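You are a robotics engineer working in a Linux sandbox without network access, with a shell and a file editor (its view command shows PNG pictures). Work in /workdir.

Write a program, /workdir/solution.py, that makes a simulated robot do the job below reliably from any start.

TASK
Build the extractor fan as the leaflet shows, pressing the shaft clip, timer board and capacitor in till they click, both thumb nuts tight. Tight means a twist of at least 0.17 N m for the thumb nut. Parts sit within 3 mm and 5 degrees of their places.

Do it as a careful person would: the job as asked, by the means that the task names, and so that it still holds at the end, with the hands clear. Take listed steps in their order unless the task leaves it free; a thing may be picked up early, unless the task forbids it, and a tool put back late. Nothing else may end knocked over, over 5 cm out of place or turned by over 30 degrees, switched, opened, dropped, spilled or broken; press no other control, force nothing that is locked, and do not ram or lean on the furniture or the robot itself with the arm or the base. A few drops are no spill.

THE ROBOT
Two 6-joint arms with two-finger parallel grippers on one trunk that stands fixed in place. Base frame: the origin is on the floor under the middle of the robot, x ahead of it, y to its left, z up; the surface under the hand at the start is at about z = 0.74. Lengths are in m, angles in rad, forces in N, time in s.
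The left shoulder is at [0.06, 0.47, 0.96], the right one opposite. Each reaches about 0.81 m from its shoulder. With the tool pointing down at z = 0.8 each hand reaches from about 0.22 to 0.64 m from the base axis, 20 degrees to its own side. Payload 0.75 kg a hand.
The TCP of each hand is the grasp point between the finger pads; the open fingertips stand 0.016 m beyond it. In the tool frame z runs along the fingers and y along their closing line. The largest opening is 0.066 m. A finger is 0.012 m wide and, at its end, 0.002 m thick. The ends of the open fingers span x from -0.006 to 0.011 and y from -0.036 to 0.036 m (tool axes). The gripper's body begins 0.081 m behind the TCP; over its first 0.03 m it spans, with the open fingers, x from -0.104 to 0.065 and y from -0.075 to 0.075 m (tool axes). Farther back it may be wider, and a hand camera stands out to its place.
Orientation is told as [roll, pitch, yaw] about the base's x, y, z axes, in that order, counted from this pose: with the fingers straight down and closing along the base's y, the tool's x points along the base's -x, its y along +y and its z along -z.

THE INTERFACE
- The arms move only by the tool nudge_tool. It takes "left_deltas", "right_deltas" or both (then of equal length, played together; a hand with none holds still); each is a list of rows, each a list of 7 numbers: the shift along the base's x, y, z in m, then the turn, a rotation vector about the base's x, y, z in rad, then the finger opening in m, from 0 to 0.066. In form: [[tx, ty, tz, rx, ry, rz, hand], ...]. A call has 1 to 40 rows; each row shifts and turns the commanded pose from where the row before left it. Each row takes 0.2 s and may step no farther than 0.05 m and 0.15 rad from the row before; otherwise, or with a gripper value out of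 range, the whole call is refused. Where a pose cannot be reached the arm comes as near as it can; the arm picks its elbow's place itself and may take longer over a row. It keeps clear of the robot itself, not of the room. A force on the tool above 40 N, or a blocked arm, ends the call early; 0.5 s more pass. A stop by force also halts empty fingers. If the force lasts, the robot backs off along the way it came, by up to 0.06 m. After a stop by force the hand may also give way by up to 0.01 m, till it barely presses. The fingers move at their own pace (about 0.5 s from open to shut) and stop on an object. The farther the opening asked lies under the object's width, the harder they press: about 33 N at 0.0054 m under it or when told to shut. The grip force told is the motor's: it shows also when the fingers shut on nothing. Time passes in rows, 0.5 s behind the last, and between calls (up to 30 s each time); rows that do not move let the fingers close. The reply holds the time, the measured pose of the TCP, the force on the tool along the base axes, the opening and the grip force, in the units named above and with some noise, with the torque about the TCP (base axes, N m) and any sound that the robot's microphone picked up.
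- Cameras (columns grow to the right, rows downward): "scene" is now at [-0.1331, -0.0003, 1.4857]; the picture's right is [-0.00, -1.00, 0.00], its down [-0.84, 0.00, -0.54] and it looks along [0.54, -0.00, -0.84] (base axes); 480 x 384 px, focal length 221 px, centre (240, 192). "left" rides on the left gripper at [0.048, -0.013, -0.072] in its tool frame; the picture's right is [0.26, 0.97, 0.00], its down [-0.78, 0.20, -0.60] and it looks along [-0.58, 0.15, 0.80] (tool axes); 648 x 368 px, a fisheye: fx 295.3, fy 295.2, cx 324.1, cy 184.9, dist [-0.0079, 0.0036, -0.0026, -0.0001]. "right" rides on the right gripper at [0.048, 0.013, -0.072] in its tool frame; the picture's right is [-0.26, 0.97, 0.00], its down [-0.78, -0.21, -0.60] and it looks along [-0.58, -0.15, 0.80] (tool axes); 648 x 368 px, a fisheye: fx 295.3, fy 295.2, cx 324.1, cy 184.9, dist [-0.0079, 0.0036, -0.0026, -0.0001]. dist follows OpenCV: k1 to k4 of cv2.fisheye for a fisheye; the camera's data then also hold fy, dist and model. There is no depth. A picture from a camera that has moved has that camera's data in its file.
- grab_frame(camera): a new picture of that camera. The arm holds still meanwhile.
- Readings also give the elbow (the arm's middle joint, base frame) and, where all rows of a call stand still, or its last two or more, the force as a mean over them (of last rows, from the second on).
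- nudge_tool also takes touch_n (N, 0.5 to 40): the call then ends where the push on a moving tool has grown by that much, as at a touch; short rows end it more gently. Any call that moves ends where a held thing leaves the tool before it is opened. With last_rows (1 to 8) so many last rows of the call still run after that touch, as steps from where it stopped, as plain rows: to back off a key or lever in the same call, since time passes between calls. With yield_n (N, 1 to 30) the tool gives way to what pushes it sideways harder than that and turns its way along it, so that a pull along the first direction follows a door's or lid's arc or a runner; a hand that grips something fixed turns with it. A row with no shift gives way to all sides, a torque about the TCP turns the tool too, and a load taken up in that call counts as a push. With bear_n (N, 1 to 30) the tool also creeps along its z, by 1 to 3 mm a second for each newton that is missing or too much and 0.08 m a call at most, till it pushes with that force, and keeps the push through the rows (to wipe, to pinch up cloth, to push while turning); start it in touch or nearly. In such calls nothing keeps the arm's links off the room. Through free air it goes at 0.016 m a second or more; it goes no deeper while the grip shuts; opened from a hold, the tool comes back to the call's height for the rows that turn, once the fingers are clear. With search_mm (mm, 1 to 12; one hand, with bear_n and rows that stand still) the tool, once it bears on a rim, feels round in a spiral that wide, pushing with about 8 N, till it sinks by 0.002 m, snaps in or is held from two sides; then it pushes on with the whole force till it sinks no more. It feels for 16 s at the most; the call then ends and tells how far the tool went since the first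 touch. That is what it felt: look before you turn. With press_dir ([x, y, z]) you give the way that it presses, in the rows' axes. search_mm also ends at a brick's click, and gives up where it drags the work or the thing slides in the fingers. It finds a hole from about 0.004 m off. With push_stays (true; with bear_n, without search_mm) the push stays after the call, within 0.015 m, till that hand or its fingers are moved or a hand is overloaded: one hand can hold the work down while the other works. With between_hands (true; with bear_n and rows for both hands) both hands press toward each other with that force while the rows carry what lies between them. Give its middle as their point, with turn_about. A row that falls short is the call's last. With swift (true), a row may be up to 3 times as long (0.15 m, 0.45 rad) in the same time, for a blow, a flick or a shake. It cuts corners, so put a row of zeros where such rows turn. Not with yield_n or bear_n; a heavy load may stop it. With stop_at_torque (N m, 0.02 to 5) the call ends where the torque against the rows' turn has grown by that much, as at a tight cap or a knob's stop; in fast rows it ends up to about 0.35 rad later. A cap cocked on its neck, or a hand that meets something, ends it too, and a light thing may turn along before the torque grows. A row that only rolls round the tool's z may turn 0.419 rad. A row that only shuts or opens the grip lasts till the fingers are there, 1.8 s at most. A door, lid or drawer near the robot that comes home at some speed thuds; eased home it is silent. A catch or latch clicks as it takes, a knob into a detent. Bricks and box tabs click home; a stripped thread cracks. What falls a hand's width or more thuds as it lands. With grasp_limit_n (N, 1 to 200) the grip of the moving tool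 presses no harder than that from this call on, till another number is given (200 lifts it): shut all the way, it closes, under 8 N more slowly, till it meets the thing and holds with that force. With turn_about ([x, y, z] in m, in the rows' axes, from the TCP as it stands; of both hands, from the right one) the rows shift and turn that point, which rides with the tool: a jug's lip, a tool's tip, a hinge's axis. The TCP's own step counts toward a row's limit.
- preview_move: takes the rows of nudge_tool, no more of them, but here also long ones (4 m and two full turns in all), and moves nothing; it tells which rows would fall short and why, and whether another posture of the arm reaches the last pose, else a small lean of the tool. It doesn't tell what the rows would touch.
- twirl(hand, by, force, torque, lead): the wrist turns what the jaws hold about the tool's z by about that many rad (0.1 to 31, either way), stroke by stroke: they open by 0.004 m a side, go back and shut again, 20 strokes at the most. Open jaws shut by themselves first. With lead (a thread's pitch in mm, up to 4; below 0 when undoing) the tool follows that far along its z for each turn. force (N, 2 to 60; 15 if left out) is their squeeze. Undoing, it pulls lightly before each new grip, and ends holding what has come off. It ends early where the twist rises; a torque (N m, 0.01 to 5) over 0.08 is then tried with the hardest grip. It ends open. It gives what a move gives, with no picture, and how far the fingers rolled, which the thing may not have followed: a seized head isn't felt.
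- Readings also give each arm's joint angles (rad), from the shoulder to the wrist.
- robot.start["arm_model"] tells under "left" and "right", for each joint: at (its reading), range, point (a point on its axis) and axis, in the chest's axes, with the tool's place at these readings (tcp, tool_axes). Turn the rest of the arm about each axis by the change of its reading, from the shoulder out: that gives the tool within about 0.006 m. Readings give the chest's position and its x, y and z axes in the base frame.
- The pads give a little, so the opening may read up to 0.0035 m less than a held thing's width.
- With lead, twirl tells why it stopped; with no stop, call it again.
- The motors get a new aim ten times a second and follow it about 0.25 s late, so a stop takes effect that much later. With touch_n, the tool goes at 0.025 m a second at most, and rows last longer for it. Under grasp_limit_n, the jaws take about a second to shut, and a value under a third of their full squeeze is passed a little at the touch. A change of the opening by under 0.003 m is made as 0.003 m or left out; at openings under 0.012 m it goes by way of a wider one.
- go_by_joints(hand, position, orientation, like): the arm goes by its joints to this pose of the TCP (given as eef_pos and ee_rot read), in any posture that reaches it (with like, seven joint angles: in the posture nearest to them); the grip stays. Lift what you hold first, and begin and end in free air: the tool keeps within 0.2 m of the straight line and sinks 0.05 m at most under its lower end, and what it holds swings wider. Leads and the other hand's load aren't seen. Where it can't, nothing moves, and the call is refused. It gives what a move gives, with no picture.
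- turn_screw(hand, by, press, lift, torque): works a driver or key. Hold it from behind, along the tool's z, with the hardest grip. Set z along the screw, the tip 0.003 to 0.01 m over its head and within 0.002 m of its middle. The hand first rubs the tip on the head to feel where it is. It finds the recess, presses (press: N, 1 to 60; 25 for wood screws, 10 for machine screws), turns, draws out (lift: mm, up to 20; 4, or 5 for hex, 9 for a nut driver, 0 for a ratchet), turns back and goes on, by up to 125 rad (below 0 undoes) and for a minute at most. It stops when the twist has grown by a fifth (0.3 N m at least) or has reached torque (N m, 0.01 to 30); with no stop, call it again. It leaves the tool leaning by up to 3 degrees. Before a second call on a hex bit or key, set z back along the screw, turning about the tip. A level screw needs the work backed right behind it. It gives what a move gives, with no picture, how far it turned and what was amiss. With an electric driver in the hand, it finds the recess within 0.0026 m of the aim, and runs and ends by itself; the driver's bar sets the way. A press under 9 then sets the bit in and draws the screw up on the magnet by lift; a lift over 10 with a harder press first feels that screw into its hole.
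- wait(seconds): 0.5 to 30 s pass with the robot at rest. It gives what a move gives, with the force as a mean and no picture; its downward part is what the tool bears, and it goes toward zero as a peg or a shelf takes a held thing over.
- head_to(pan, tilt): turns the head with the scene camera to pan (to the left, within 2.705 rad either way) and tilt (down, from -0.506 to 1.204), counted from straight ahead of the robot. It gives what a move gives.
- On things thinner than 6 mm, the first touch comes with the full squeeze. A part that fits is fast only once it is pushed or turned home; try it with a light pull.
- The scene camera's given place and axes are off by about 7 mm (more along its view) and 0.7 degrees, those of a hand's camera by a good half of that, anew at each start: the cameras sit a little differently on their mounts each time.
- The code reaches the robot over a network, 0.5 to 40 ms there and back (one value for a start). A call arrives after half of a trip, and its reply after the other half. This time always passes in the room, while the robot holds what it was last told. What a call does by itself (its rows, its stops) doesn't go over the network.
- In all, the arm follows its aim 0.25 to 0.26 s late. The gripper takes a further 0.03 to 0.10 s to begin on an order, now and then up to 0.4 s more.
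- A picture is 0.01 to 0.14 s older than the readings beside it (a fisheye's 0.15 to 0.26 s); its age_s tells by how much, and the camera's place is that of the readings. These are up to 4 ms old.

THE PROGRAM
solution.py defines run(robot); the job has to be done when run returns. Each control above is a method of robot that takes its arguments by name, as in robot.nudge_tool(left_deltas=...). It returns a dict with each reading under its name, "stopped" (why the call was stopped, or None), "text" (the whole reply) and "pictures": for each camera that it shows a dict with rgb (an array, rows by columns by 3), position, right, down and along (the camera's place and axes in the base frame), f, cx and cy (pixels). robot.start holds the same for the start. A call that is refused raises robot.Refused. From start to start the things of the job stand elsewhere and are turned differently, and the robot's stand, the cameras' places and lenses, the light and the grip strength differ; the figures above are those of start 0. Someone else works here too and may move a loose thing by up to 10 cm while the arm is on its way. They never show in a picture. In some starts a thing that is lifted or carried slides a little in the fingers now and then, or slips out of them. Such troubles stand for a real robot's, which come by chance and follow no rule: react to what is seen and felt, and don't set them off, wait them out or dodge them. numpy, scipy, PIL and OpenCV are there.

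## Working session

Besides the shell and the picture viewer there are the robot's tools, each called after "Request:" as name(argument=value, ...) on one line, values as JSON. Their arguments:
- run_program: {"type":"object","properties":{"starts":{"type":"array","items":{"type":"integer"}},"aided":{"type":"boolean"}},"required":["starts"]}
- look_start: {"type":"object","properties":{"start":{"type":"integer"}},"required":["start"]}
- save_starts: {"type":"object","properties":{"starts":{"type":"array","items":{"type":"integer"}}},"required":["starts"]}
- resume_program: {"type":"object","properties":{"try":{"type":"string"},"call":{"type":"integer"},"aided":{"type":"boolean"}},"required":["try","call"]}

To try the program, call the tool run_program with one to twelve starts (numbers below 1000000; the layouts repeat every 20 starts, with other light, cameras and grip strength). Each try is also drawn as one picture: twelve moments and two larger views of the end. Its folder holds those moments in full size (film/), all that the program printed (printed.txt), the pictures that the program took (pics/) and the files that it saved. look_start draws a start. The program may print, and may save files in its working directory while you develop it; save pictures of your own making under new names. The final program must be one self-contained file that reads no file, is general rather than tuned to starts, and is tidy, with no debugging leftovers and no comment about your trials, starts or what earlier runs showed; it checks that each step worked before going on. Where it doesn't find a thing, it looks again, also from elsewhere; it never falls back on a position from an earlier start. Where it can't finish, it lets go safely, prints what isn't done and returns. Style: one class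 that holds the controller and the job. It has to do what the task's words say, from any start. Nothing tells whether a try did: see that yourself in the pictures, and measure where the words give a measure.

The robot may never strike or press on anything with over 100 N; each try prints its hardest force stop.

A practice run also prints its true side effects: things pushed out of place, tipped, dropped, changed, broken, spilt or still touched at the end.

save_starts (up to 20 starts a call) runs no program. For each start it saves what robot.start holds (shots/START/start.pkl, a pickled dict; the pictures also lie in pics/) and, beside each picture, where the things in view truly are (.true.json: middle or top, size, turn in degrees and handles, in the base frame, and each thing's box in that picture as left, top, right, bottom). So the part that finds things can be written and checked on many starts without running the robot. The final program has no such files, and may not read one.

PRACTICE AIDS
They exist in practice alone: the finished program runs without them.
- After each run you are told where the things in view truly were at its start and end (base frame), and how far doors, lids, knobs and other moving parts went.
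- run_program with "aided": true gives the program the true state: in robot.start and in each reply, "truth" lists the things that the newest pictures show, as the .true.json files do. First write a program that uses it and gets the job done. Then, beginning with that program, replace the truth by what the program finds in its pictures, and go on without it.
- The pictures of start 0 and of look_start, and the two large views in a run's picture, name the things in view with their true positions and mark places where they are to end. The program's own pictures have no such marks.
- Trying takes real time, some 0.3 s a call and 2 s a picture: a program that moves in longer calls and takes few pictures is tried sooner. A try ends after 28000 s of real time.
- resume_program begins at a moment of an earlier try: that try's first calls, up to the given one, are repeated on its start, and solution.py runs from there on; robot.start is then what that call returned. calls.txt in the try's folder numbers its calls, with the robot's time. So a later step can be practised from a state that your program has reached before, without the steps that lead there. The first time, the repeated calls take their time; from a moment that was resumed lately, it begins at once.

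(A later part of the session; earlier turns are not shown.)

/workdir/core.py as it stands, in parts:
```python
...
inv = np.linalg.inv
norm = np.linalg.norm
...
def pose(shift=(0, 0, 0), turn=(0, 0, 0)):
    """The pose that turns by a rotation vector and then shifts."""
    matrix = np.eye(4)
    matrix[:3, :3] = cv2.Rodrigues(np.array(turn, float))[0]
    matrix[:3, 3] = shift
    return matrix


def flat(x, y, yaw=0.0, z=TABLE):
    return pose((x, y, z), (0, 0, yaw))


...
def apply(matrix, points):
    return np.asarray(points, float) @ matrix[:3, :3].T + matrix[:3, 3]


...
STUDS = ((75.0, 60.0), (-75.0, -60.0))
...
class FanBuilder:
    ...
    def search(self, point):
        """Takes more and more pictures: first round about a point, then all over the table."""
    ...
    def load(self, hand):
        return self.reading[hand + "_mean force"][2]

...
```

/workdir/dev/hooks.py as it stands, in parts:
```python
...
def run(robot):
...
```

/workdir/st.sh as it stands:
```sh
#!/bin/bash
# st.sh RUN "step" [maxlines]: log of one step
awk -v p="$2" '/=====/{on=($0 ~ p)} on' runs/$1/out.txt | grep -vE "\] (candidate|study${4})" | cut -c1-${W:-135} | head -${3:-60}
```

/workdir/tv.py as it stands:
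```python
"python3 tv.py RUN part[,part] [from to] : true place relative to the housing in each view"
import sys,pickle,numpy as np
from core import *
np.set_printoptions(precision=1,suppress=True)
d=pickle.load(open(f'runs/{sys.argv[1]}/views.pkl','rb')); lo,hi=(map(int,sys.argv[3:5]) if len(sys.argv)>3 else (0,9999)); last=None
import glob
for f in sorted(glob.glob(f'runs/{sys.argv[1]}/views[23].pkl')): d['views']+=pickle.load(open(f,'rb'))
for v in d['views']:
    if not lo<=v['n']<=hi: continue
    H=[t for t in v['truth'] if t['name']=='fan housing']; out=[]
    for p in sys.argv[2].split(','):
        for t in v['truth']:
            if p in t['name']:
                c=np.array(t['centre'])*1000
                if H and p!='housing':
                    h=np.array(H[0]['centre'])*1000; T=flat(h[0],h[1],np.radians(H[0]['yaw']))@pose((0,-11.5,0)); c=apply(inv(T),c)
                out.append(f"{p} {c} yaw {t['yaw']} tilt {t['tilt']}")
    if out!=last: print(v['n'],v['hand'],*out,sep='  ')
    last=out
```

```bash
cd /workdir && W=150 ./st.sh 048_start1008 "fasten nut 1" 200 | grep -v "lower\|inhand" | tail -52; ls runs/048_start1008/film;  W=150 ./st.sh 048_start1014 "fasten nut 2" 200 | grep -v "lower\|inhand" | tail -42
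```

```text
[756 1219s] turn nut 1 4.2 1.3 0.02 21.8 [2.01 1.82 0.46] [0.05, -0.16, 10.65]
[757 1220s] turn nut 1 4.35 1.15 0.05 21.8 [2.01 1.82 0.46] [0.16, -0.25, 10.41]
[758 1222s] turn nut 1 4.5 1.0 0.07 21.8 [1.91 1.91 0.45] [-0.07, -0.46, 10.57]
[759 1223s] turn nut 1 4.65 0.85 0.05 21.8 [1.92 1.91 0.47] [0.76, 0.4, 10.01]
[760 1224s] turn nut 1 4.8 0.7 0.04 21.8 [1.91 1.91 0.46] [-0.31, -0.33, 10.81]
[761 1226s] turn nut 1 4.95 0.55 0.06 21.8 [1.91 1.92 0.26] [0.29, 0.39, 10.32]
[762 1227s] turn nut 1 5.1 0.4 0.04 21.8 [2.01 1.92 0.26] [-0.17, 0.04, 10.55]
[763 1228s] turn nut 1 5.25 0.25 0.05 21.8 [2.   1.92 0.25] [-0.27, -0.53, 10.45]
[764 1230s] turn nut 1 5.4 0.1 0.04 21.8 [2.05 1.92 0.28] [-0.39, -0.29, 10.35]
[765 1231s] turn nut 1 5.55 -0.05 0.06 21.8 [2.02 1.92 0.26] [-0.34, -0.62, 10.78]
[766 1232s] turn nut 1 5.7 -0.2 0.01 21.8 [2.11 1.91 0.26] [-0.35, -0.24, 10.62]
[767 1234s] turn nut 1 5.85 -0.35 0.07 21.8 [2.14 1.91 0.17] [0.0, -0.42, 10.28]
[768 1235s] turn nut 1 6.0 -0.5 0.05 21.8 [2.14 1.92 0.18] [-0.16, 0.68, 10.46]
[769 1236s] turn nut 1 6.15 -0.65 0.03 21.8 [2.27 2.03 0.2 ] [-0.34, -0.4, 10.53]
[770 1238s] turn nut 1 6.3 -0.8 0.02 21.8 [2.24 2.03 0.18] [-0.11, -0.51, 10.88]
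[771 1239s] turn nut 1 6.45 -0.95 0.03 21.8 [2.25 2.04 0.19] [-0.36, -0.92, 10.47]
[772 1240s] turn nut 1 6.6 -1.1 0.02 21.8 [2.38 2.04 0.21] [-0.25, -0.46, 10.31]
[773 1242s] turn nut 1 6.75 -1.25 0.08 21.8 [2.34 1.94 0.18] [-0.42, -0.79, 10.29]
[774 1243s] turn nut 1 6.9 -1.4 0.04 21.8 [2.36 1.93 0.09] [-0.14, -0.92, 10.41]
[775 1244s] turn nut 1 7.05 -1.55 0.02 21.8 [2.26 2.03 0.09] [-0.23, -0.44, 10.05]
[776 1246s] turn nut 1 7.2 -1.7 0.03 21.8 [2.28 2.01 0.1 ] [-0.14, -0.38, 9.83]
[777 1247s] turn nut 1 7.35 -1.85 0.04 21.8 [2.28 2.03 0.  ] [-0.21, -0.09, 10.03]
[778 1248s] turn nut 1 7.5 -2.0 0.06 21.8 [2.33 1.92 0.04] [-0.15, 0.92, 10.1]
[779 1249s] turn nut 1 7.65 -2.15 0.02 21.8 [2.32 1.92 0.03] [0.02, -0.31, 9.8]
[780 1251s] turn nut 1 7.7 -2.2 0.02 21.8 [ 2.2   2.02 -0.08] [0.17, 0.34, 9.41]
[788 1267s] turn nut 1 7.85 2.05 0.07 21.8 [ 1.72  2.01 -0.48] [0.02, -0.47, 9.56]
[789 1269s] turn nut 1 8.0 1.9 0.07 21.8 [ 1.59  2.1  -0.51] [0.17, 0.04, 10.28]
[790 1270s] turn nut 1 8.15 1.75 0.04 21.8 [ 1.48  2.19 -0.51] [-0.26, 0.36, 9.61]
[791 1271s] turn nut 1 8.3 1.6 0.01 21.8 [ 1.26  2.29 -0.53] [-0.12, 0.74, 9.68]
[792 1273s] turn nut 1 8.45 1.45 0.06 21.8 [ 1.13  2.38 -0.55] [0.25, 0.32, 9.49]
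[793 1274s] turn nut 1 8.6 1.3 0.06 21.8 [ 1.55  2.02 -0.53] [-0.19, 0.11, 9.39]
[794 1275s] turn nut 1 8.75 1.15 0.03 21.8 [ 1.64  1.93 -0.53] [-0.22, -0.08, 9.8]
[795 1277s] turn nut 1 8.9 1.0 0.04 21.8 [ 1.64  1.93 -0.53] [-0.68, -0.3, 9.62]
[796 1278s] turn nut 1 9.05 0.85 0.08 21.8 [ 1.64  1.92 -0.53] [0.08, 0.23, 10.63]
[797 1279s] turn nut 1 9.2 0.7 0.11 21.8 [ 1.62  1.93 -0.54] [-0.16, 0.38, 9.77]
[798 1281s] turn nut 1 9.35 0.55 0.06 21.8 [ 1.82  1.84 -0.54] [-0.01, -0.18, 9.97]
[799 1282s] turn nut 1 9.5 0.4 0.14 21.8 [ 1.93  1.84 -0.54] [0.09, 0.1, 9.1]
[800 1283s] turn nut 1 9.65 0.25 0.17 21.8 [ 2.13  1.68 -0.72] [-0.32, 0.21, 8.84]
[801 1285s] turn nut 1 9.8 0.1 0.15 21.8 [ 2.34  1.36 -0.41] [-0.25, -0.47, 10.25]
[802 1286s] turn nut 1 9.95 -0.05 0.16 21.8 [ 2.25  1.36 -0.51] [-0.83, -0.04, 10.15]
[803 1287s] turn nut 1 10.1 -0.2 0.15 21.8 [ 2.29  1.26 -0.48] [-0.42, 0.03, 10.23]
[804 1289s] turn nut 1 10.25 -0.35 0.17 21.8 [ 2.3   1.27 -0.46] [-0.62, -0.76, 10.45]
[805 1290s] turn nut 1 10.4 -0.5 0.18 21.8 [ 2.32  1.27 -0.45] [-0.45, -0.19, 9.94]
[806 1291s] turn nut 1 10.55 -0.65 0.19 21.8 [ 2.43  1.16 -0.45] [-0.6, -0.38, 10.67]
[807 1293s] turn nut 1 10.7 -0.8 0.23 21.8 [ 2.33  1.17 -0.55] [-0.62, -0.65, 10.02]
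[808 1294s] turn nut 1 10.85 -0.95 0.17 21.8 [ 2.35  1.17 -0.43] [-0.91, -0.14, 10.11]
[809 1295s] turn nut 1 11.0 -1.1 0.22 21.8 [ 2.38  1.07 -0.41] [-0.26, -0.61, 10.85]
[810 1297s] turn nut 1 11.15 -1.25 0.23 21.8 [ 2.41  1.15 -0.39] [-0.12, 0.31, 8.87]
[811 1298s] turn nut 1 11.3 -1.4 0.16 21.8 [ 2.43  1.16 -0.48] [0.32, 0.07, 9.25]
[815 1304s] tightened nut 1 [0.17 0.22 0.23 0.16] 0.23
[815 1304s] TRUE nut 1 [132.21 -55.97   7.  ] 32 0 H (array([299., 157., 782.]), 13.0)
[815 1304s] TRUE nut 1 [74.81 59.91 82.  ] -131 0 H (array([299., 157., 782.]), 13.0)
00_0s.png
01_40s.png
02_106s.png
03_197s.png
04_278s.png
05_389s.png
06_596s.png
07_821s.png
08_1072s.png
09_1254s.png
10_1464s.png
11_1649s.png
[977 1657s] turn nut 2 33.3 -0.3 0.02 22.6 [0.15 0.57 0.04] [-0.71, -1.21, 5.58]
[978 1658s] turn nut 2 33.6 -0.6 0.04 22.6 [0.15 0.58 0.04] [0.24, -0.33, 4.45]
[979 1660s] turn nut 2 33.9 -0.9 -0.0 22.6 [ 0.15  0.68 -0.07] [-0.67, 0.03, 7.01]
[980 1662s] turn nut 2 34.2 -1.2 0.03 22.6 [ 0.26  0.78 -0.07] [-0.08, -0.51, 4.62]
[981 1663s] turn nut 2 34.5 -1.5 0.05 22.6 [ 0.36  0.88 -0.17] [-0.18, 0.1, 4.59]
[982 1664s] turn nut 2 34.8 -1.8 0.02 22.6 [ 0.47  1.18 -0.26] [0.22, 0.21, 4.87]
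[983 1666s] turn nut 2 35.1 -2.1 -0.0 22.6 [ 0.58  1.18 -0.26] [0.14, 0.02, 7.26]
[984 1667s] turn nut 2 35.2 -2.2 0.01 22.6 [ 0.58  1.18 -0.26] [-0.23, 0.63, 8.08]
[992 1684s] turn nut 2 35.5 1.9 0.03 22.6 [ 0.18  0.96 -0.25] [0.2, -1.1, 7.45]
[993 1686s] turn nut 2 35.8 1.6 0.03 22.6 [ 0.08  0.96 -0.25] [-0.43, -0.38, 4.53]
[994 1687s] turn nut 2 36.1 1.3 0.03 22.6 [ 0.07  0.86 -0.35] [-0.18, -0.18, 5.01]
[995 1689s] turn nut 2 36.4 1.0 0.05 22.6 [-0.13  0.76 -0.35] [0.03, -0.81, 5.03]
[996 1690s] turn nut 2 36.7 0.7 -0.0 22.6 [-0.04  0.76 -0.35] [0.73, -0.46, 5.3]
[997 1692s] turn nut 2 37.0 0.4 0.02 22.6 [-0.04  0.76 -0.35] [-0.17, -0.65, 5.51]
[998 1693s] turn nut 2 37.3 0.1 0.06 22.6 [-0.05  0.57 -0.47] [0.48, -0.56, 5.7]
[999 1695s] turn nut 2 37.6 -0.2 0.18 22.6 [-0.36  0.18 -0.46] [-0.01, -0.95, 5.01]
[1000 1696s] turn nut 2 37.75 -0.35 0.21 22.8 [-0.45  0.18 -0.46] [1.05, -0.18, 5.38]
[1001 1698s] turn nut 2 37.9 -0.5 0.14 22.8 [-0.36  0.18 -0.56] [0.58, -0.58, 7.28]
[1010 1713s] turn nut 2 38.05 2.05 0.01 22.3 [ 2.17 -0.36 -0.04] [-0.64, -0.35, 7.17]
[1011 1714s] turn nut 2 38.2 1.9 0.13 21.6 [ 3.35 -1.67  0.17] [-0.52, 0.49, 5.77]
[1012 1716s] turn nut 2 38.35 1.75 0.13 21.4 [ 4.33 -2.98  0.17] [0.11, 0.9, 6.42]
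[1021 1728s] turn nut 2 38.5 2.05 -0.02 21.6 [ 1.35 -2.45 -0.72] [-0.58, -0.52, 5.79]
[1022 1729s] turn nut 2 38.65 1.9 0.12 20.9 [ 2.83 -3.77 -0.8 ] [-0.26, 0.56, 5.55]
[1023 1730s] turn nut 2 38.8 1.75 0.23 20.4 [ 4.51 -4.99 -1.21] [-0.46, 1.26, 6.46]
[1032 1742s] turn nut 2 38.95 2.05 -0.03 19.4 [ 5.14 -2.29  1.57] [-1.06, 0.0, 6.49]
[1041 1754s] turn nut 2 39.1 2.05 -0.0 19.9 [ 3.43 -3.27 -1.02] [-0.28, 1.08, 6.47]
[1042 1756s] turn nut 2 39.25 1.9 0.14 18.7 [ 4.22 -5.08 -0.59] [-0.84, 2.16, 7.33]
[1049 1765s] turn nut 2 39.4 2.05 0.24 18.0 [ 5.22 -4.4   0.29] [0.17, 0.48, 4.93]
[1057 1776s]   !! nudge_tool stopped in row 3 (right hand): the held thing left the tool; the commanded pose is now the measured one ['stopped in row 
[1057 1776s] slipped 0.0
[1061 1782s] tightened nut 2 [-0.03 -0.    0.14  0.24] 0.24
[1063 1783s] spot cover [-3.55 -4.84  0.37] [-0.24 -0.04 -4.84] found 196 match 0.74
[1063 1783s] spot nut 2 [-0.74  0.41 -0.17] [-0.15 -0.29  0.  ] found 47 match 0.69
[1063 1783s] seated nut 2 [ 0.27  0.75 -0.17] 0.33
[1066 1794s] spot cover [-0.59  0.1  -2.37] [ 0.68 -0.12 -0.12] found 244 match 0.77
[1074 1803s] brace left 0.17 0.39 22.3 [ 0.15 -0.48  0.51]
[1077 1810s] spot cover [ 0.78 -0.53  1.83] [-0.57  0.14 -0.17] found 262 match 0.83
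[1090 1827s] turn nut 2 39.55 2.05 0.25 22.3 [ 1.38 -0.19 -0.04] [-0.16, 1.18, 11.28]
[1091 1828s] turn nut 2 39.7 1.9 0.08 22.3 [ 2.65 -1.51  0.25] [-0.53, 1.38, 10.95]
[1095 1834s] tightened nut 2 [0.14 0.24 0.25 0.08] 0.25
[1095 1834s] TRUE nut 2 [-74.72 -60.07  79.  ] -7 0 H (array([299.,  35., 782.]), 81.0)
[1095 1834s] TRUE nut 2 [75.2  60.87 79.  ] 52 0 H (array([299.,  35., 782.]), 81.0)
```

```bash
cd /workdir && W=170 ./st.sh 048_start1008 "fasten nut 1" 200 | head -64 | tail -54; python3 tv.py 048_start1008 nut,cover 690 830;  python3 tv.py 048_start1008 housing 690 830
```

```text
[698 1122s] hold nut 1 [-0.37  0.46 -0.33] [-0.01  0.68 -0.02] found 44 match 0.81 slid [ 0.18  0.39 -1.23] [ 0.    1.62 -0.02] found 46 match 0.83
[698 1122s] inhand nut 1 below tcp 11.88 tilt 1 0.86 err [0.75 1.25 0.5 ] w 22.7
[698 1122s] spot cover [ 0.38  0.2  -0.01] [ 0.03  0.12 -0.04] found 102 match 0.78
[703 1128s] lower [ 0.16 -0.02  7.83] [0.16, 0.15, 0.35]
[704 1130s] lower [0.58 0.22 4.08] [0.32, -0.55, 0.6]
[705 1131s] lower [0.68 0.04 2.98] [-1.79, 2.38, 7.77]
[705 1131s] inserted nut 1 [0. 0. 0.] 0.98
[706 1133s] bear 3 [-0.62  0.52  0.8 ] [2.01, -1.48, -0.13]
[707 1134s] bear 3 [ 0.09 -0.15  1.01] [-1.45, 1.39, 2.62]
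[708 1135s] pressed nut 1 0.94 False
[712 1140s] spot cover [-1.12 -1.12 -0.01] [-0.04  0.15 -0.06] found 88 match 0.89
[712 1140s] spot nut 1 [0.47 0.51 0.44] [ 0.05 -0.2   0.  ] found 51 match 0.75
[712 1140s] seated nut 1 [0.59 0.41 1.39] 0.19
[715 1150s] spot cover [-0.39 -1.27  0.25] [-0.08  0.08  0.08] found 207 match 0.65
[722 1159s] brace right 0.21 0.6 3.8 [0.54 0.03 1.51]
[725 1166s] spot cover [-0.07 -0.14 -2.68] [ 0.25 -0.66 -0.09] found 256 match 0.78
[741 1192s] turn nut 1 1.1 1.1 0.06 22.1 [ 0.12  1.06 -0.14] [0.62, 0.39, 10.03]
[742 1195s] turn nut 1 2.2 0.0 0.08 22.1 [ 3.22  1.39 -0.36] [-0.17, -0.42, 10.14]
[743 1197s] turn nut 1 3.3 -1.1 0.14 22.3 [ 3.73  3.69 -0.41] [0.08, 0.08, 10.05]
[751 1212s] turn nut 1 3.45 2.05 0.09 21.8 [2.44 1.43 0.48] [0.12, 1.16, 10.17]
[752 1214s] turn nut 1 3.6 1.9 0.07 21.8 [2.2  1.62 0.56] [0.4, 0.39, 9.54]
[753 1215s] turn nut 1 3.75 1.75 0.07 21.8 [2.02 1.8  0.56] [0.34, 0.9, 8.38]
[754 1216s] turn nut 1 3.9 1.6 0.03 21.8 [2.02 1.8  0.57] [0.81, 0.03, 9.29]
[755 1218s] turn nut 1 4.05 1.45 0.08 21.8 [2.02 1.8  0.56] [0.05, 0.38, 8.97]
[756 1219s] turn nut 1 4.2 1.3 0.02 21.8 [2.01 1.82 0.46] [0.05, -0.16, 10.65]
[757 1220s] turn nut 1 4.35 1.15 0.05 21.8 [2.01 1.82 0.46] [0.16, -0.25, 10.41]
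[758 1222s] turn nut 1 4.5 1.0 0.07 21.8 [1.91 1.91 0.45] [-0.07, -0.46, 10.57]
[759 1223s] turn nut 1 4.65 0.85 0.05 21.8 [1.92 1.91 0.47] [0.76, 0.4, 10.01]
[760 1224s] turn nut 1 4.8 0.7 0.04 21.8 [1.91 1.91 0.46] [-0.31, -0.33, 10.81]
[761 1226s] turn nut 1 4.95 0.55 0.06 21.8 [1.91 1.92 0.26] [0.29, 0.39, 10.32]
[762 1227s] turn nut 1 5.1 0.4 0.04 21.8 [2.01 1.92 0.26] [-0.17, 0.04, 10.55]
[763 1228s] turn nut 1 5.25 0.25 0.05 21.8 [2.   1.92 0.25] [-0.27, -0.53, 10.45]
[764 1230s] turn nut 1 5.4 0.1 0.04 21.8 [2.05 1.92 0.28] [-0.39, -0.29, 10.35]
[765 1231s] turn nut 1 5.55 -0.05 0.06 21.8 [2.02 1.92 0.26] [-0.34, -0.62, 10.78]
[766 1232s] turn nut 1 5.7 -0.2 0.01 21.8 [2.11 1.91 0.26] [-0.35, -0.24, 10.62]
[767 1234s] turn nut 1 5.85 -0.35 0.07 21.8 [2.14 1.91 0.17] [0.0, -0.42, 10.28]
[768 1235s] turn nut 1 6.0 -0.5 0.05 21.8 [2.14 1.92 0.18] [-0.16, 0.68, 10.46]
[769 1236s] turn nut 1 6.15 -0.65 0.03 21.8 [2.27 2.03 0.2 ] [-0.34, -0.4, 10.53]
[770 1238s] turn nut 1 6.3 -0.8 0.02 21.8 [2.24 2.03 0.18] [-0.11, -0.51, 10.88]
[771 1239s] turn nut 1 6.45 -0.95 0.03 21.8 [2.25 2.04 0.19] [-0.36, -0.92, 10.47]
[772 1240s] turn nut 1 6.6 -1.1 0.02 21.8 [2.38 2.04 0.21] [-0.25, -0.46, 10.31]
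[773 1242s] turn nut 1 6.75 -1.25 0.08 21.8 [2.34 1.94 0.18] [-0.42, -0.79, 10.29]
[774 1243s] turn nut 1 6.9 -1.4 0.04 21.8 [2.36 1.93 0.09] [-0.14, -0.92, 10.41]
[775 1244s] turn nut 1 7.05 -1.55 0.02 21.8 [2.26 2.03 0.09] [-0.23, -0.44, 10.05]
[776 1246s] turn nut 1 7.2 -1.7 0.03 21.8 [2.28 2.01 0.1 ] [-0.14, -0.38, 9.83]
[777 1247s] turn nut 1 7.35 -1.85 0.04 21.8 [2.28 2.03 0.  ] [-0.21, -0.09, 10.03]
[778 1248s] turn nut 1 7.5 -2.0 0.06 21.8 [2.33 1.92 0.04] [-0.15, 0.92, 10.1]
[779 1249s] turn nut 1 7.65 -2.15 0.02 21.8 [2.32 1.92 0.03] [0.02, -0.31, 9.8]
[780 1251s] turn nut 1 7.7 -2.2 0.02 21.8 [ 2.2   2.02 -0.08] [0.17, 0.34, 9.41]
[788 1267s] turn nut 1 7.85 2.05 0.07 21.8 [ 1.72  2.01 -0.48] [0.02, -0.47, 9.56]
[789 1269s] turn nut 1 8.0 1.9 0.07 21.8 [ 1.59  2.1  -0.51] [0.17, 0.04, 10.28]
[790 1270s] turn nut 1 8.15 1.75 0.04 21.8 [ 1.48  2.19 -0.51] [-0.26, 0.36, 9.61]
[791 1271s] turn nut 1 8.3 1.6 0.01 21.8 [ 1.26  2.29 -0.53] [-0.12, 0.74, 9.68]
[792 1273s] turn nut 1 8.45 1.45 0.06 21.8 [ 1.13  2.38 -0.55] [0.25, 0.32, 9.49]
691  left  nut [132.  -56.9   7. ] yaw 45.0 tilt 0  nut [292.1 -83.6  36. ] yaw 126.0 tilt 1  cover [ 0.4  0.1 66. ] yaw 13.0 tilt 0
693  left  nut [132.  -56.9   7. ] yaw 45.0 tilt 0  nut [ 72.3  62.5 114. ] yaw 169.0 tilt 1  cover [ 0.4  0.1 66. ] yaw 13.0 tilt 0
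698  left  nut [132.  -56.9   7. ] yaw 45.0 tilt 0  nut [73.8 60.1 93. ] yaw 170.0 tilt 1  cover [ 0.4  0.1 66. ] yaw 13.0 tilt 0
712  left  nut [133.  -57.2   7. ] yaw 45.0 tilt 0  nut [75.  60.9 84. ] yaw 170.0 tilt 0  cover [ 0.4  0.1 66. ] yaw 13.0 tilt 0
725  left  nut [130.8 -59.2   7. ] yaw 45.0 tilt 0  nut [74.9 59.8 84. ] yaw 170.0 tilt 0  cover [-0.7  0.3 66. ] yaw 14.0 tilt 0
818  left  nut [132.2 -56.    7. ] yaw 45.0 tilt 0  nut [74.8 59.9 82. ] yaw -118.0 tilt 0  cover [-0.5  0.3 66. ] yaw 13.0 tilt 0
828  left  nut [130.5 -54.5  32. ] yaw 45.0 tilt 1  nut [74.8 59.9 82. ] yaw -118.0 tilt 0  cover [-0.5  0.3 66. ] yaw 13.0 tilt 0
830  left  nut [-77.5 -61.9 112. ] yaw -17.0 tilt 1  nut [74.8 59.9 82. ] yaw -118.0 tilt 0  cover [-0.5  0.3 66. ] yaw 13.0 tilt 0
691  left  housing [299. 158. 782.] yaw 13.0 tilt 0
712  left  housing [298. 158. 782.] yaw 13.0 tilt 0
725  left  housing [299. 158. 782.] yaw 14.0 tilt 0
818  left  housing [299. 157. 782.] yaw 13.0 tilt 0
```

View /workdir/runs/048_start1008/film/09_1254s.png

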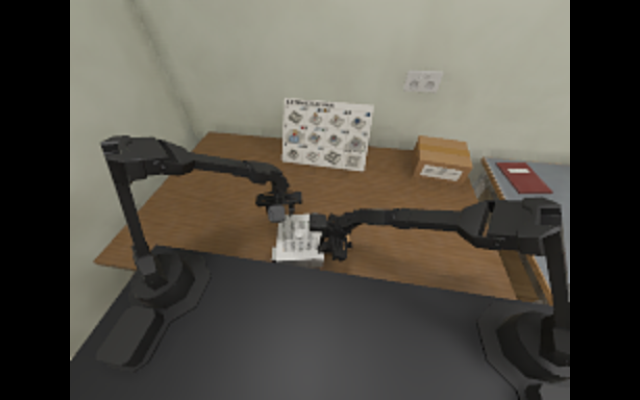

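```bash
cd /workdir && cat > nt.py <<'E'
"python3 nt.py PREFIX... : true turn of each nut beyond a whole number of turns"
import sys,pickle,glob,re,numpy as np
from core import *
for pre in sys.argv[1:]:
  for r in sorted(glob.glob(f'runs/{pre}_*')):
    V=pickle.load(open(r+'/views.pkl','rb'))['views']
    for f in sorted(glob.glob(r+'/views[23].pkl')): V+=pickle.load(open(f,'rb'))
    L=open(r+'/out.txt').read()
    for k,st in enumerate(STUDS):
        ys=[]
        for v in V:
            H=[t for t in v['truth'] if t['name']=='fan housing']
            if not H: continue
            h=np.array(H[0]['centre'])*1000; T=flat(h[0],h[1],np.radians(H[0]['yaw']))@pose((0,-11.5,0))
            for t in v['truth']:
                c=apply(inv(T),np.array(t['centre'])*1000)
                if t['name']=='thumb nut' and norm(c[:2]-st)<3 and 83<c[2]<87: ys.append(t['yaw']-H[0]['yaw'])
        E=[m for m in re.findall(r'TRUE nut %d \[ *(\S+) +(\S+) +(\S+) *\] (\S+)'%(k+1),L) if abs(float(m[0])-st[0])<3 and abs(float(m[1])-st[1])<3]
        tw=[(float(a),float(b)) for a,b in re.findall(r'turn nut %d (\S+) \S+ (\S+)'%(k+1),L)]
        if ys and E:
            base=np.mean([b for a,b in tw if a<36])
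            print(r[5:],k+1,'turn',round((ys[0]-float(E[-1][3])+90)%360-90),'z',E[-1][2],'base %.2f'%base,sorted(b for a,b in tw)[-3:],tw[-1][0])
E
python3 nt.py 040 045 048
```

```text
Traceback (most recent call last):
  File "/workdir/nt.py", line 3, in <module>
    from core import *
  File "/workdir/core.py", line 6, in <module>
    from scipy.optimize import least_squares
  File "scipy/linalg/_cythonized_array_utils.pyx", line 11, in init scipy.linalg._cythonized_array_utils
  File "/workdir/nt.py", line 9, in <module>
    for k,st in enumerate(STUDS):
                          ^^^^^
NameError: name 'STUDS' is not defined
```

```bash
cd /workdir && mv nt.py nuts.py && rm -f __pycache__/nt.* && python3 nuts.py 040 045 048
```

```text
040_start121 1 turn 11 z 79. base 0.03 [0.08, 0.21, 0.29] 38.05
040_start121 2 turn 12 z 79. base 0.04 [0.13, 0.24, 0.31] 38.2
040_start122 1 turn 13 z 79. base 0.04 [0.09, 0.13, 0.36] 38.2
040_start122 2 turn 11 z 79. base 0.01 [0.06, 0.09, 0.29] 37.9
040_start123 1 turn 15 z 79. base 0.01 [0.16, 0.22, 0.34] 37.9
040_start124 1 turn 16 z 79. base 0.02 [0.09, 0.26, 0.28] 38.35
040_start124 2 turn 69 z 79. base 0.02 [0.23, 0.27, 0.27] 39.4
040_start125 1 turn 15 z 79. base 0.03 [0.1, 0.26, 0.29] 38.35
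040_start125 2 turn 10 z 79. base 0.04 [0.09, 0.23, 0.33] 38.35
040_start128 1 turn 4 z 79. base 0.04 [0.11, 0.17, 0.28] 37.75
040_start128 2 turn 13 z 79. base 0.02 [0.14, 0.23, 0.32] 37.9
040_start129 1 turn 14 z 79. base 0.02 [0.1, 0.22, 0.35] 38.05
040_start129 2 turn 86 z 79. base 0.03 [0.25, 0.27, 0.32] 39.4
040_start130 1 turn 15 z 79. base -0.00 [0.08, 0.27, 0.33] 38.05
040_start130 2 turn 13 z 79. base 0.03 [0.07, 0.28, 0.33] 38.35
040_start135 1 turn 60 z 79. base 0.03 [0.23, 0.25, 0.27] 38.35
040_start135 2 turn 11 z 79. base 0.03 [0.23, 0.24, 0.24] 38.95
045_start120 1 turn 12 z 79. base 0.04 [0.1, 0.12, 0.28] 38.2
045_start120 2 turn 97 z 79. base 0.02 [0.23, 0.24, 0.3] 39.55
045_start123 1 turn 14 z 79. base 0.00 [0.14, 0.23, 0.34] 37.9
045_start123 2 turn 13 z 79. base 0.01 [0.17, 0.21, 0.3] 37.9
045_start126 1 turn 12 z 79. base 0.03 [0.18, 0.2, 0.34] 38.2
045_start126 2 turn 11 z 79. base 0.03 [0.16, 0.23, 0.32] 38.5
045_start127 1 turn 71 z 79. base 0.02 [0.2, 0.23, 0.3] 39.55
045_start127 2 turn 13 z 79. base 0.02 [0.08, 0.24, 0.35] 38.35
045_start131 1 turn 9 z 79. base 0.01 [0.05, 0.1, 0.31] 37.9
045_start131 2 turn 16 z 79. base 0.04 [0.19, 0.23, 0.34] 38.5
045_start132 1 turn 14 z 79. base 0.03 [0.1, 0.26, 0.3] 38.05
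045_start132 2 turn 12 z 79. base 0.03 [0.13, 0.24, 0.3] 37.9
045_start133 1 turn 9 z 79. base 0.01 [0.14, 0.21, 0.29] 38.2
045_start133 2 turn 17 z 79. base 0.01 [0.21, 0.26, 0.3] 38.65
045_start136 1 turn 14 z 79. base -0.00 [0.15, 0.23, 0.36] 38.2
045_start136 2 turn 86 z 79. base 0.03 [0.24, 0.25, 0.25] 39.6
045_start137 1 turn 15 z 79. base 0.04 [0.19, 0.24, 0.35] 37.9
045_start137 2 turn 9 z 79. base 0.03 [0.08, 0.11, 0.31] 37.9
045_start138 1 turn 127 z 79. base 0.03 [0.24, 0.25, 0.27] 43.5
045_start138 2 turn 156 z 79. base 0.01 [0.25, 0.27, 0.28] 41.4
045_start139 1 turn 12 z 79. base 0.02 [0.22, 0.24, 0.29] 38.35
045_start139 2 turn 14 z 79. base 0.05 [0.24, 0.27, 0.27] 38.35
048_start1000 1 turn 8 z 79. base 0.04 [0.08, 0.08, 0.29] 37.9
048_start1000 2 turn 10 z 79. base 0.04 [0.22, 0.23, 0.23] 40.45
048_start1001 1 turn 7 z 79. base 0.02 [0.08, 0.08, 0.31] 38.2
048_start1001 2 turn 13 z 79. base 0.02 [0.21, 0.22, 0.3] 38.2
048_start1002 1 turn 8 z 79. base 0.03 [0.08, 0.2, 0.28] 38.05
048_start1002 2 turn 93 z 79. base 0.03 [0.22, 0.27, 0.3] 39.85
048_start1003 1 turn 13 z 79. base 0.05 [0.26, 0.26, 0.27] 38.8
048_start1003 2 turn 13 z 79. base 0.03 [0.23, 0.25, 0.26] 38.2
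048_start1004 1 turn 14 z 79. base 0.02 [0.2, 0.2, 0.38] 39.1
048_start1004 2 turn 11 z 79. base 0.04 [0.13, 0.25, 0.33] 38.35
048_start1005 1 turn 28 z 79. base 0.03 [0.25, 0.26, 0.3] 38.5
048_start1005 2 turn 17 z 79. base 0.01 [0.2, 0.25, 0.37] 38.2
048_start1006 1 turn 6 z 79. base 0.03 [0.06, 0.06, 0.28] 38.2
048_start1006 2 turn 88 z 79. base 0.04 [0.26, 0.27, 0.32] 39.4
048_start1008 1 turn -72 z 82. base 0.08 [0.22, 0.23, 0.23] 11.3
048_start1008 2 turn 8 z 79. base 0.02 [0.05, 0.11, 0.32] 37.9
048_start1009 1 turn 11 z 79. base 0.03 [0.08, 0.23, 0.29] 37.75
048_start1009 2 turn 84 z 79. base 0.04 [0.25, 0.26, 0.31] 39.6
048_start1010 1 turn 89 z 79. base 0.01 [0.22, 0.26, 0.27] 41.95
048_start1010 2 turn 26 z 79. base 0.02 [0.25, 0.26, 0.27] 38.95
048_start1014 1 turn 87 z 79. base 0.05 [0.25, 0.26, 0.26] 39.9
048_start1014 2 turn 9 z 79. base 0.03 [0.23, 0.24, 0.25] 39.7
048_start1015 1 turn 12 z 79. base 0.03 [0.12, 0.25, 0.28] 38.05
048_start1015 2 turn 12 z 79. base 0.01 [0.09, 0.21, 0.3] 38.05
```

```bash
cd /workdir && for s in "048_start1002 2" "048_start1006 2" "048_start1009 2" "048_start1014 1" "040_start135 1" "045_start138 2" "045_start120 2" "048_start1005 1" "048_start1010 1" "048_start1003 1"; do set -- $s; echo "## $s"; grep "turn nut $2" runs/$1/out.txt | awk '$6>36.8 {printf "%s(%s):%s ", $6,$7,$8} END {print ""}'; done; grep -h "heard" runs/04[058]_*/out.txt | grep -o "heard: [a-z, ]*" | sort | uniq -c
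```

```text
## 048_start1002 2
37.1(-0.8):0.07 37.4(-1.1):0.06 37.7(-1.4):0.07 38.0(-1.7):0.1 38.3(-2.0):0.14 38.45(-2.15):0.11 38.5(-2.2):0.12 38.65(2.05):0.14 38.8(1.9):0.16 38.95(1.75):0.2 39.1(1.6):0.22 39.25(1.45):0.2 39.4(1.3):0.14 39.55(2.05):0.21 39.7(1.9):0.27 39.85(1.75):0.3 
## 048_start1006 2
37.0(0.4):0.01 37.3(0.1):0.01 37.6(-0.2):0.08 37.9(-0.5):0.05 38.2(-0.8):0.14 38.35(-0.95):0.17 38.5(-1.1):0.21 38.65(-1.25):0.23 38.8(-1.4):0.21 38.95(-1.55):0.26 39.1(-1.7):0.21 39.25(-1.85):0.27 39.4(-2.0):0.32 
## 048_start1009 2
37.0(0.4):0.07 37.3(0.1):0.04 37.6(-0.2):0.02 37.9(-0.5):0.08 38.2(-0.8):0.1 38.5(-1.1):0.1 38.8(-1.4):0.19 38.95(-1.55):0.16 39.1(-1.7):0.23 39.25(-1.85):0.26 39.4(-2.0):0.23 39.55(-2.15):0.25 39.6(-2.2):0.31 
## 048_start1014 1
37.0(0.4):0.04 37.3(0.1):0.04 37.6(-0.2):0.1 37.9(-0.5):0.08 38.2(-0.8):0.09 38.5(-1.1):0.16 38.65(-1.25):0.17 38.8(-1.4):0.21 38.95(-1.55):0.18 39.1(-1.7):0.18 39.25(-1.85):0.21 39.4(-2.0):0.21 39.55(-2.15):0.26 39.6(-2.2):0.25 39.75(2.05):0.26 39.9(1.9):0.19 
## 040_start135 1
37.0(0.4):0.03 37.3(0.1):0.01 37.6(-0.2):0.06 37.9(-0.5):0.27 38.05(2.05):0.25 38.2(1.9):0.23 38.35(1.75):0.06 
## 045_start138 2
37.0(0.4):-0.02 37.3(0.1):-0.01 37.6(-0.2):0.04 37.9(-0.5):0.01 38.2(-0.8):0.04 38.5(-1.1):0.01 38.8(-1.4):0.06 39.1(-1.7):0.07 39.4(-2.0):0.1 39.6(-2.2):0.16 39.75(2.05):0.11 39.9(1.9):0.09 40.05(1.75):0.17 40.2(1.6):0.19 40.35(1.45):0.2 40.5(1.3):0.24 40.65(1.15):0.27 40.8(1.0):0.2 40.95(2.05):0.02 41.1(1.9):0.02 41.25(1.75):0.25 41.4(1.6):0.28 
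## 045_start120 2
37.0(0.4):0.07 37.3(0.1):0.09 37.6(-0.2):0.09 37.9(-0.5):0.08 38.2(-0.8):0.08 38.5(-1.1):0.16 38.65(-1.25):0.16 38.8(-1.4):0.22 38.95(-1.55):0.24 39.1(-1.7):0.21 39.25(-1.85):0.23 39.4(-2.0):0.23 39.55(-2.15):0.3 
## 048_start1005 1
37.0(0.4):0.06 37.3(0.1):0.03 37.6(-0.2):0.08 37.9(-0.5):0.25 38.05(-0.65):0.26 38.2(-0.8):0.14 38.35(2.05):0.09 38.5(1.9):0.3 
## 048_start1010 1
37.0(0.4):0.01 37.3(0.1):0.01 37.6(-0.2):0.06 37.9(-0.5):0.11 38.2(-0.8):0.08 38.5(-1.1):0.16 38.65(-1.25):0.2 38.8(-1.4):0.15 38.95(-1.55):0.17 39.1(-1.7):0.08 39.25(2.05):0.08 39.4(1.9):0.03 39.55(1.75):0.22 39.7(1.6):0.18 39.85(1.45):0.05 40.0(2.05):0.02 40.15(1.9):-0.13 40.3(1.75):0.21 40.45(1.6):0.21 40.6(1.45):0.26 40.75(1.3):0.18 40.9(2.05):0.2 41.05(1.9):0.14 41.2(1.75):0.03 41.35(2.05):0.18 41.5(1.9):0.15 41.65(1.75):0.1 41.8(2.05):0.27 41.95(1.9):0.02 
## 048_start1003 1
37.0(0.4):0.05 37.3(0.1):0.08 37.6(-0.2):0.13 37.9(-0.5):0.27 38.05(-0.65):0.26 38.2(-0.8):0.11 38.35(2.05):0.23 38.5(1.9):0.26 38.65(1.75):0.22 38.8(1.6):0.18 
    101 heard: snap
      1 heard: thud
```

```bash
cd /workdir && python3 - <<'E'
import pickle,glob
r='runs/048_start1006'
V=pickle.load(open(r+'/views.pkl','rb'))['views']
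for f in sorted(glob.glob(r+'/views[23].pkl')): V+=pickle.load(open(f,'rb'))
for t in V[-1]['truth']:
    if t['name'] in('thumb nut','grille cover','fan housing'): print(t)
E
ls runs/048_start1006 | head -30; cat runs/048_start1006/printed.txt
```

```text
{'name': 'fan housing', 'centre': [0.342, 0.05, 0.782], 'size': [0.18, 0.173, 0.084], 'yaw': -166.0, 'tilt': 0, 'foot_top_z': [0.74, 0.824]}
{'name': 'grille cover', 'centre': [0.339, 0.061, 0.806], 'size': [0.187, 0.157, 0.041], 'yaw': 14.0, 'tilt': 0, 'foot_top_z': [0.786, 0.827]}
{'name': 'thumb nut', 'centre': [0.398, 0.138, 0.824], 'size': [0.024, 0.023, 0.014], 'yaw': -174.0, 'tilt': 0, 'foot_top_z': [0.817, 0.831]}
{'name': 'thumb nut', 'centre': [0.282, -0.015, 0.819], 'size': [0.024, 0.023, 0.014], 'yaw': 92.0, 'tilt': 0, 'foot_top_z': [0.812, 0.826]}
calls.txt
film
film.png
out.txt
pics
printed.txt
solution.py
state0.pkl
state1119.pkl
state1121.pkl
state162.pkl
state223.pkl
state275.pkl
state328.pkl
state381.pkl
state443.pkl
state493.pkl
state581.pkl
state641.pkl
state686.pkl
state69.pkl
state751.pkl
state929.pkl
views.pkl
views2.pkl
views3.pkl
The fan is built.
```

```bash
cd /workdir && cat > t92.py <<'E'
import re,glob,subprocess,numpy as np
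rows=subprocess.run('python3 nuts.py 040 045 048',shell=True,capture_output=True,text=True).stdout.splitlines()
out=[]
for l in rows:
    r,k,_,t=l.split()[:4]; L=open(f'runs/{r}/out.txt').read(); S=L[L.index('fasten nut '+k):]
    br=re.search(r'brace (\w+) (\S+) (\S+) (\S+)',S).groups(); pr=re.search(r'pressed nut . (\S+)',S).group(1)
    T=re.findall(r'turn nut %s (\S+) (\S+) (\S+) (\S+) \[(.*?)\] \[(.*?)\]'%k,S)
    T=[x for x in T if 36<float(x[0])<38]
    if not T: continue
    f=np.mean([[float(a) for a in x[5].split(',')] for x in T],0); d=np.mean([[float(a) for a in x[4].split()] for x in T],0)
    fl=[float(x) for x in re.findall(r'lower \[.*?\] \[.*?, .*?, (.*?)\]',S[:S.index('pressed nut')])]
    out.append((int(t),r,k,br,'press',pr,'maxF',max(fl[-3:]),'w',T[-1][3],f.round(1),d.round(1)))
for o in sorted(out,key=lambda o:o[0]): print(*o)
E
python3 t92.py | awk 'NR%2==1 || NR>46'
```

```text
4 040_start128 1 ('right', '0.23', '0.6', '3.6') press 0.74 maxF 8.68 w 22.0 [-0.3  0.   8.2] [-1.9  2.8 -0.4]
7 048_start1001 1 ('left', '0.24', '0.39', '3.8') press 0.16 maxF 9.6 w 22.4 [ 0.7 -1.1  5.9] [-2.   0.7 -0.8]
8 048_start1002 1 ('left', '0.24', '0.59', '4.1') press -0.96 maxF 4.29 w 22.1 [ 0.9 -0.2  8.8] [-0.3  0.4  0.5]
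9 045_start131 1 ('left', '0.2', '0.4', '3.7') press -0.48 maxF 2.78 w 22.0 [-1.4  0.3  8.3] [0.6 0.3 0.2]
9 045_start137 2 ('right', '0.14', '0.4', '22.8') press -0.76 maxF 8.04 w 21.9 [-0.3  0.4  7.9] [0.8 1.1 0.2]
10 040_start125 2 ('right', '0.1', '0.4', '22.1') press -1.97 maxF 3.44 w 22.4 [ 0.1 -0.   8.4] [ 0.4 -0.2  0.1]
11 040_start121 1 ('left', '0.24', '0.39', '3.8') press 0.82 maxF 9.65 w 21.8 [0.1 0.6 6.4] [0.1 0.2 0.2]
11 040_start135 2 ('left', '0.26', '0.6', '23.1') press -0.38 maxF 7.63 w 22.1 [0.4 0.5 7. ] [-0.2  0.8  0.6]
11 048_start1004 2 ('right', '0.18', '0.4', '22.6') press -0.49 maxF 4.35 w 22.6 [0.3 1.2 5.4] [ 0.5 -0.4  0.4]
12 040_start121 2 ('right', '0.12', '0.4', '22.8') press 0.17 maxF 7.85 w 22.8 [0.6 1.4 8.8] [-0.3  0.1  0.1]
12 045_start126 1 ('right', '0.04', '0.4', '3.8') press -1.0 maxF 7.17 w 21.8 [0.4 0.9 8.3] [0.6 1.3 0. ]
12 045_start139 1 ('left', '0.21', '0.4', '4.0') press -0.11 maxF 2.76 w 22.2 [ 0.2 -0.3  7. ] [-1.2  0.3 -0.9]
12 048_start1015 2 ('left', '0.24', '0.4', '22.7') press 0.99 maxF 6.78 w 22.0 [0.7 0.3 8. ] [-0.4 -0.2 -0.6]
13 040_start128 2 ('left', '0.3', '0.59', '22.7') press -0.49 maxF 4.45 w 21.8 [ 0.3 -0.2  8.9] [ 1.  -1.2 -0.8]
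13 045_start123 2 ('right', '0.18', '0.4', '22.9') press -1.47 maxF 8.06 w 22.0 [-0.2 -0.   8.7] [-0.3  1.5  0.3]
13 048_start1001 2 ('right', '0.11', '0.4', '22.4') press -2.06 maxF 3.86 w 21.8 [-0.2  0.8  8. ] [-0.3  0.6 -0.5]
13 048_start1003 2 ('right', '0.17', '0.4', '22.9') press -0.21 maxF 7.59 w 22.3 [0.2 1.6 6. ] [-0.1 -0.1 -0.1]
14 045_start123 1 ('left', '0.23', '0.4', '4.0') press -1.11 maxF 8.69 w 22.0 [-0.1  0.6  7. ] [-0.   1.5 -0.1]
14 045_start136 1 ('left', '0.2', '0.39', '3.9') press 2.1 maxF 9.12 w 21.9 [0.1 0.4 6.7] [-2.7 -0.6  0.3]
14 048_start1004 1 ('left', '0.22', '0.4', '3.9') press -1.01 maxF 4.81 w 22.9 [ 0.5 -0.7  5.7] [-0.9  0.5 -0. ]
15 040_start125 1 ('left', '0.23', '0.4', '3.8') press 0.44 maxF 5.92 w 21.9 [ 0.4 -0.   6. ] [-1.3 -0.  -0.5]
15 045_start137 1 ('left', '0.21', '0.59', '3.6') press -0.34 maxF 1.26 w 21.9 [-1.2 -0.   8.4] [0.2 0.3 0.2]
16 045_start131 2 ('right', '0.14', '0.41', '22.6') press 0.58 maxF 5.31 w 22.9 [0.6 0.9 6. ] [-0.6  0.3  0.3]
17 048_start1005 2 ('right', '0.11', '0.4', '22.9') press -0.82 maxF 7.47 w 21.7 [-0.2 -0.3  9.3] [ 0.3 -0.   0.2]
26 048_start1010 2 ('left', '0.22', '0.4', '22.3') press 1.09 maxF 5.15 w 22.0 [0.1 0.  7.2] [ 0.5 -0.2  1.3]
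28 048_start1005 1 ('left', '0.24', '0.4', '4.0') press 0.24 maxF 9.58 w 21.7 [0.5 0.9 7.5] [ 0.6 -1.1  1.8]
60 040_start135 1 ('right', '0.14', '0.41', '4.0') press -1.11 maxF 5.05 w 22.3 [0.  1.  6.9] [-3.4  1.2  0.7]
69 040_start124 2 ('right', '0.14', '0.4', '22.6') press -1.25 maxF 1.04 w 21.8 [ 0.1 -0.1  6.1] [-1.3 -0.7 -0.6]
71 045_start127 1 ('left', '0.16', '0.4', '4.0') press 0.53 maxF 5.23 w 21.8 [ 0.9 -0.6  8. ] [-1.2 -0.   0.6]
84 048_start1009 2 ('right', '0.14', '0.4', '22.6') press 2.71 maxF 4.44 w 22.0 [0.5 0.4 7.1] [ 0.2 -0.9  0.2]
86 040_start129 2 ('right', '0.18', '0.4', '22.3') press -1.45 maxF 5.98 w 21.8 [-0.2 -0.5  9.4] [ 0.1  0.3 -0.2]
86 045_start136 2 ('right', '0.06', '0.4', '22.8') press -0.66 maxF 4.28 w 21.9 [ 0.5 -0.   9.3] [-0.1 -1.4  0.2]
87 048_start1014 1 ('right', '0.05', '0.4', '3.8') press -0.98 maxF 12.94 w 22.8 [-0.4 -0.1  8.6] [ 0.3  1.3 -0. ]
88 048_start1006 2 ('right', '0.14', '0.4', '22.7') press -0.22 maxF 6.04 w 21.7 [-0.2 -0.4  7.7] [-1.2  1.   0.2]
89 048_start1010 1 ('right', '0.13', '0.4', '4.0') press 1.17 maxF 4.84 w 22.7 [-0.2  0.2  8.6] [1.  0.8 0.1]
93 048_start1002 2 ('right', '0.25', '0.6', '22.1') press -0.75 maxF 9.28 w 22.1 [ 0.  -1.3 10.2] [-3.6  0.9  1.6]
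97 045_start120 2 ('right', '0.2', '0.4', '22.8') press -0.85 maxF 6.47 w 21.7 [0.3 0.6 7. ] [-0.8 -0.8  0.5]
127 045_start138 1 ('left', '0.25', '0.39', '4.0') press 0.22 maxF 4.02 w 22.9 [-0.4  1.5 10.5] [ 0.5 -0.5 -0.5]
156 045_start138 2 ('right', '0.08', '0.41', '22.9') press -1.31 maxF 3.49 w 21.9 [0.4 1.8 7.2] [-0.8 -1.3 -0.2]
```

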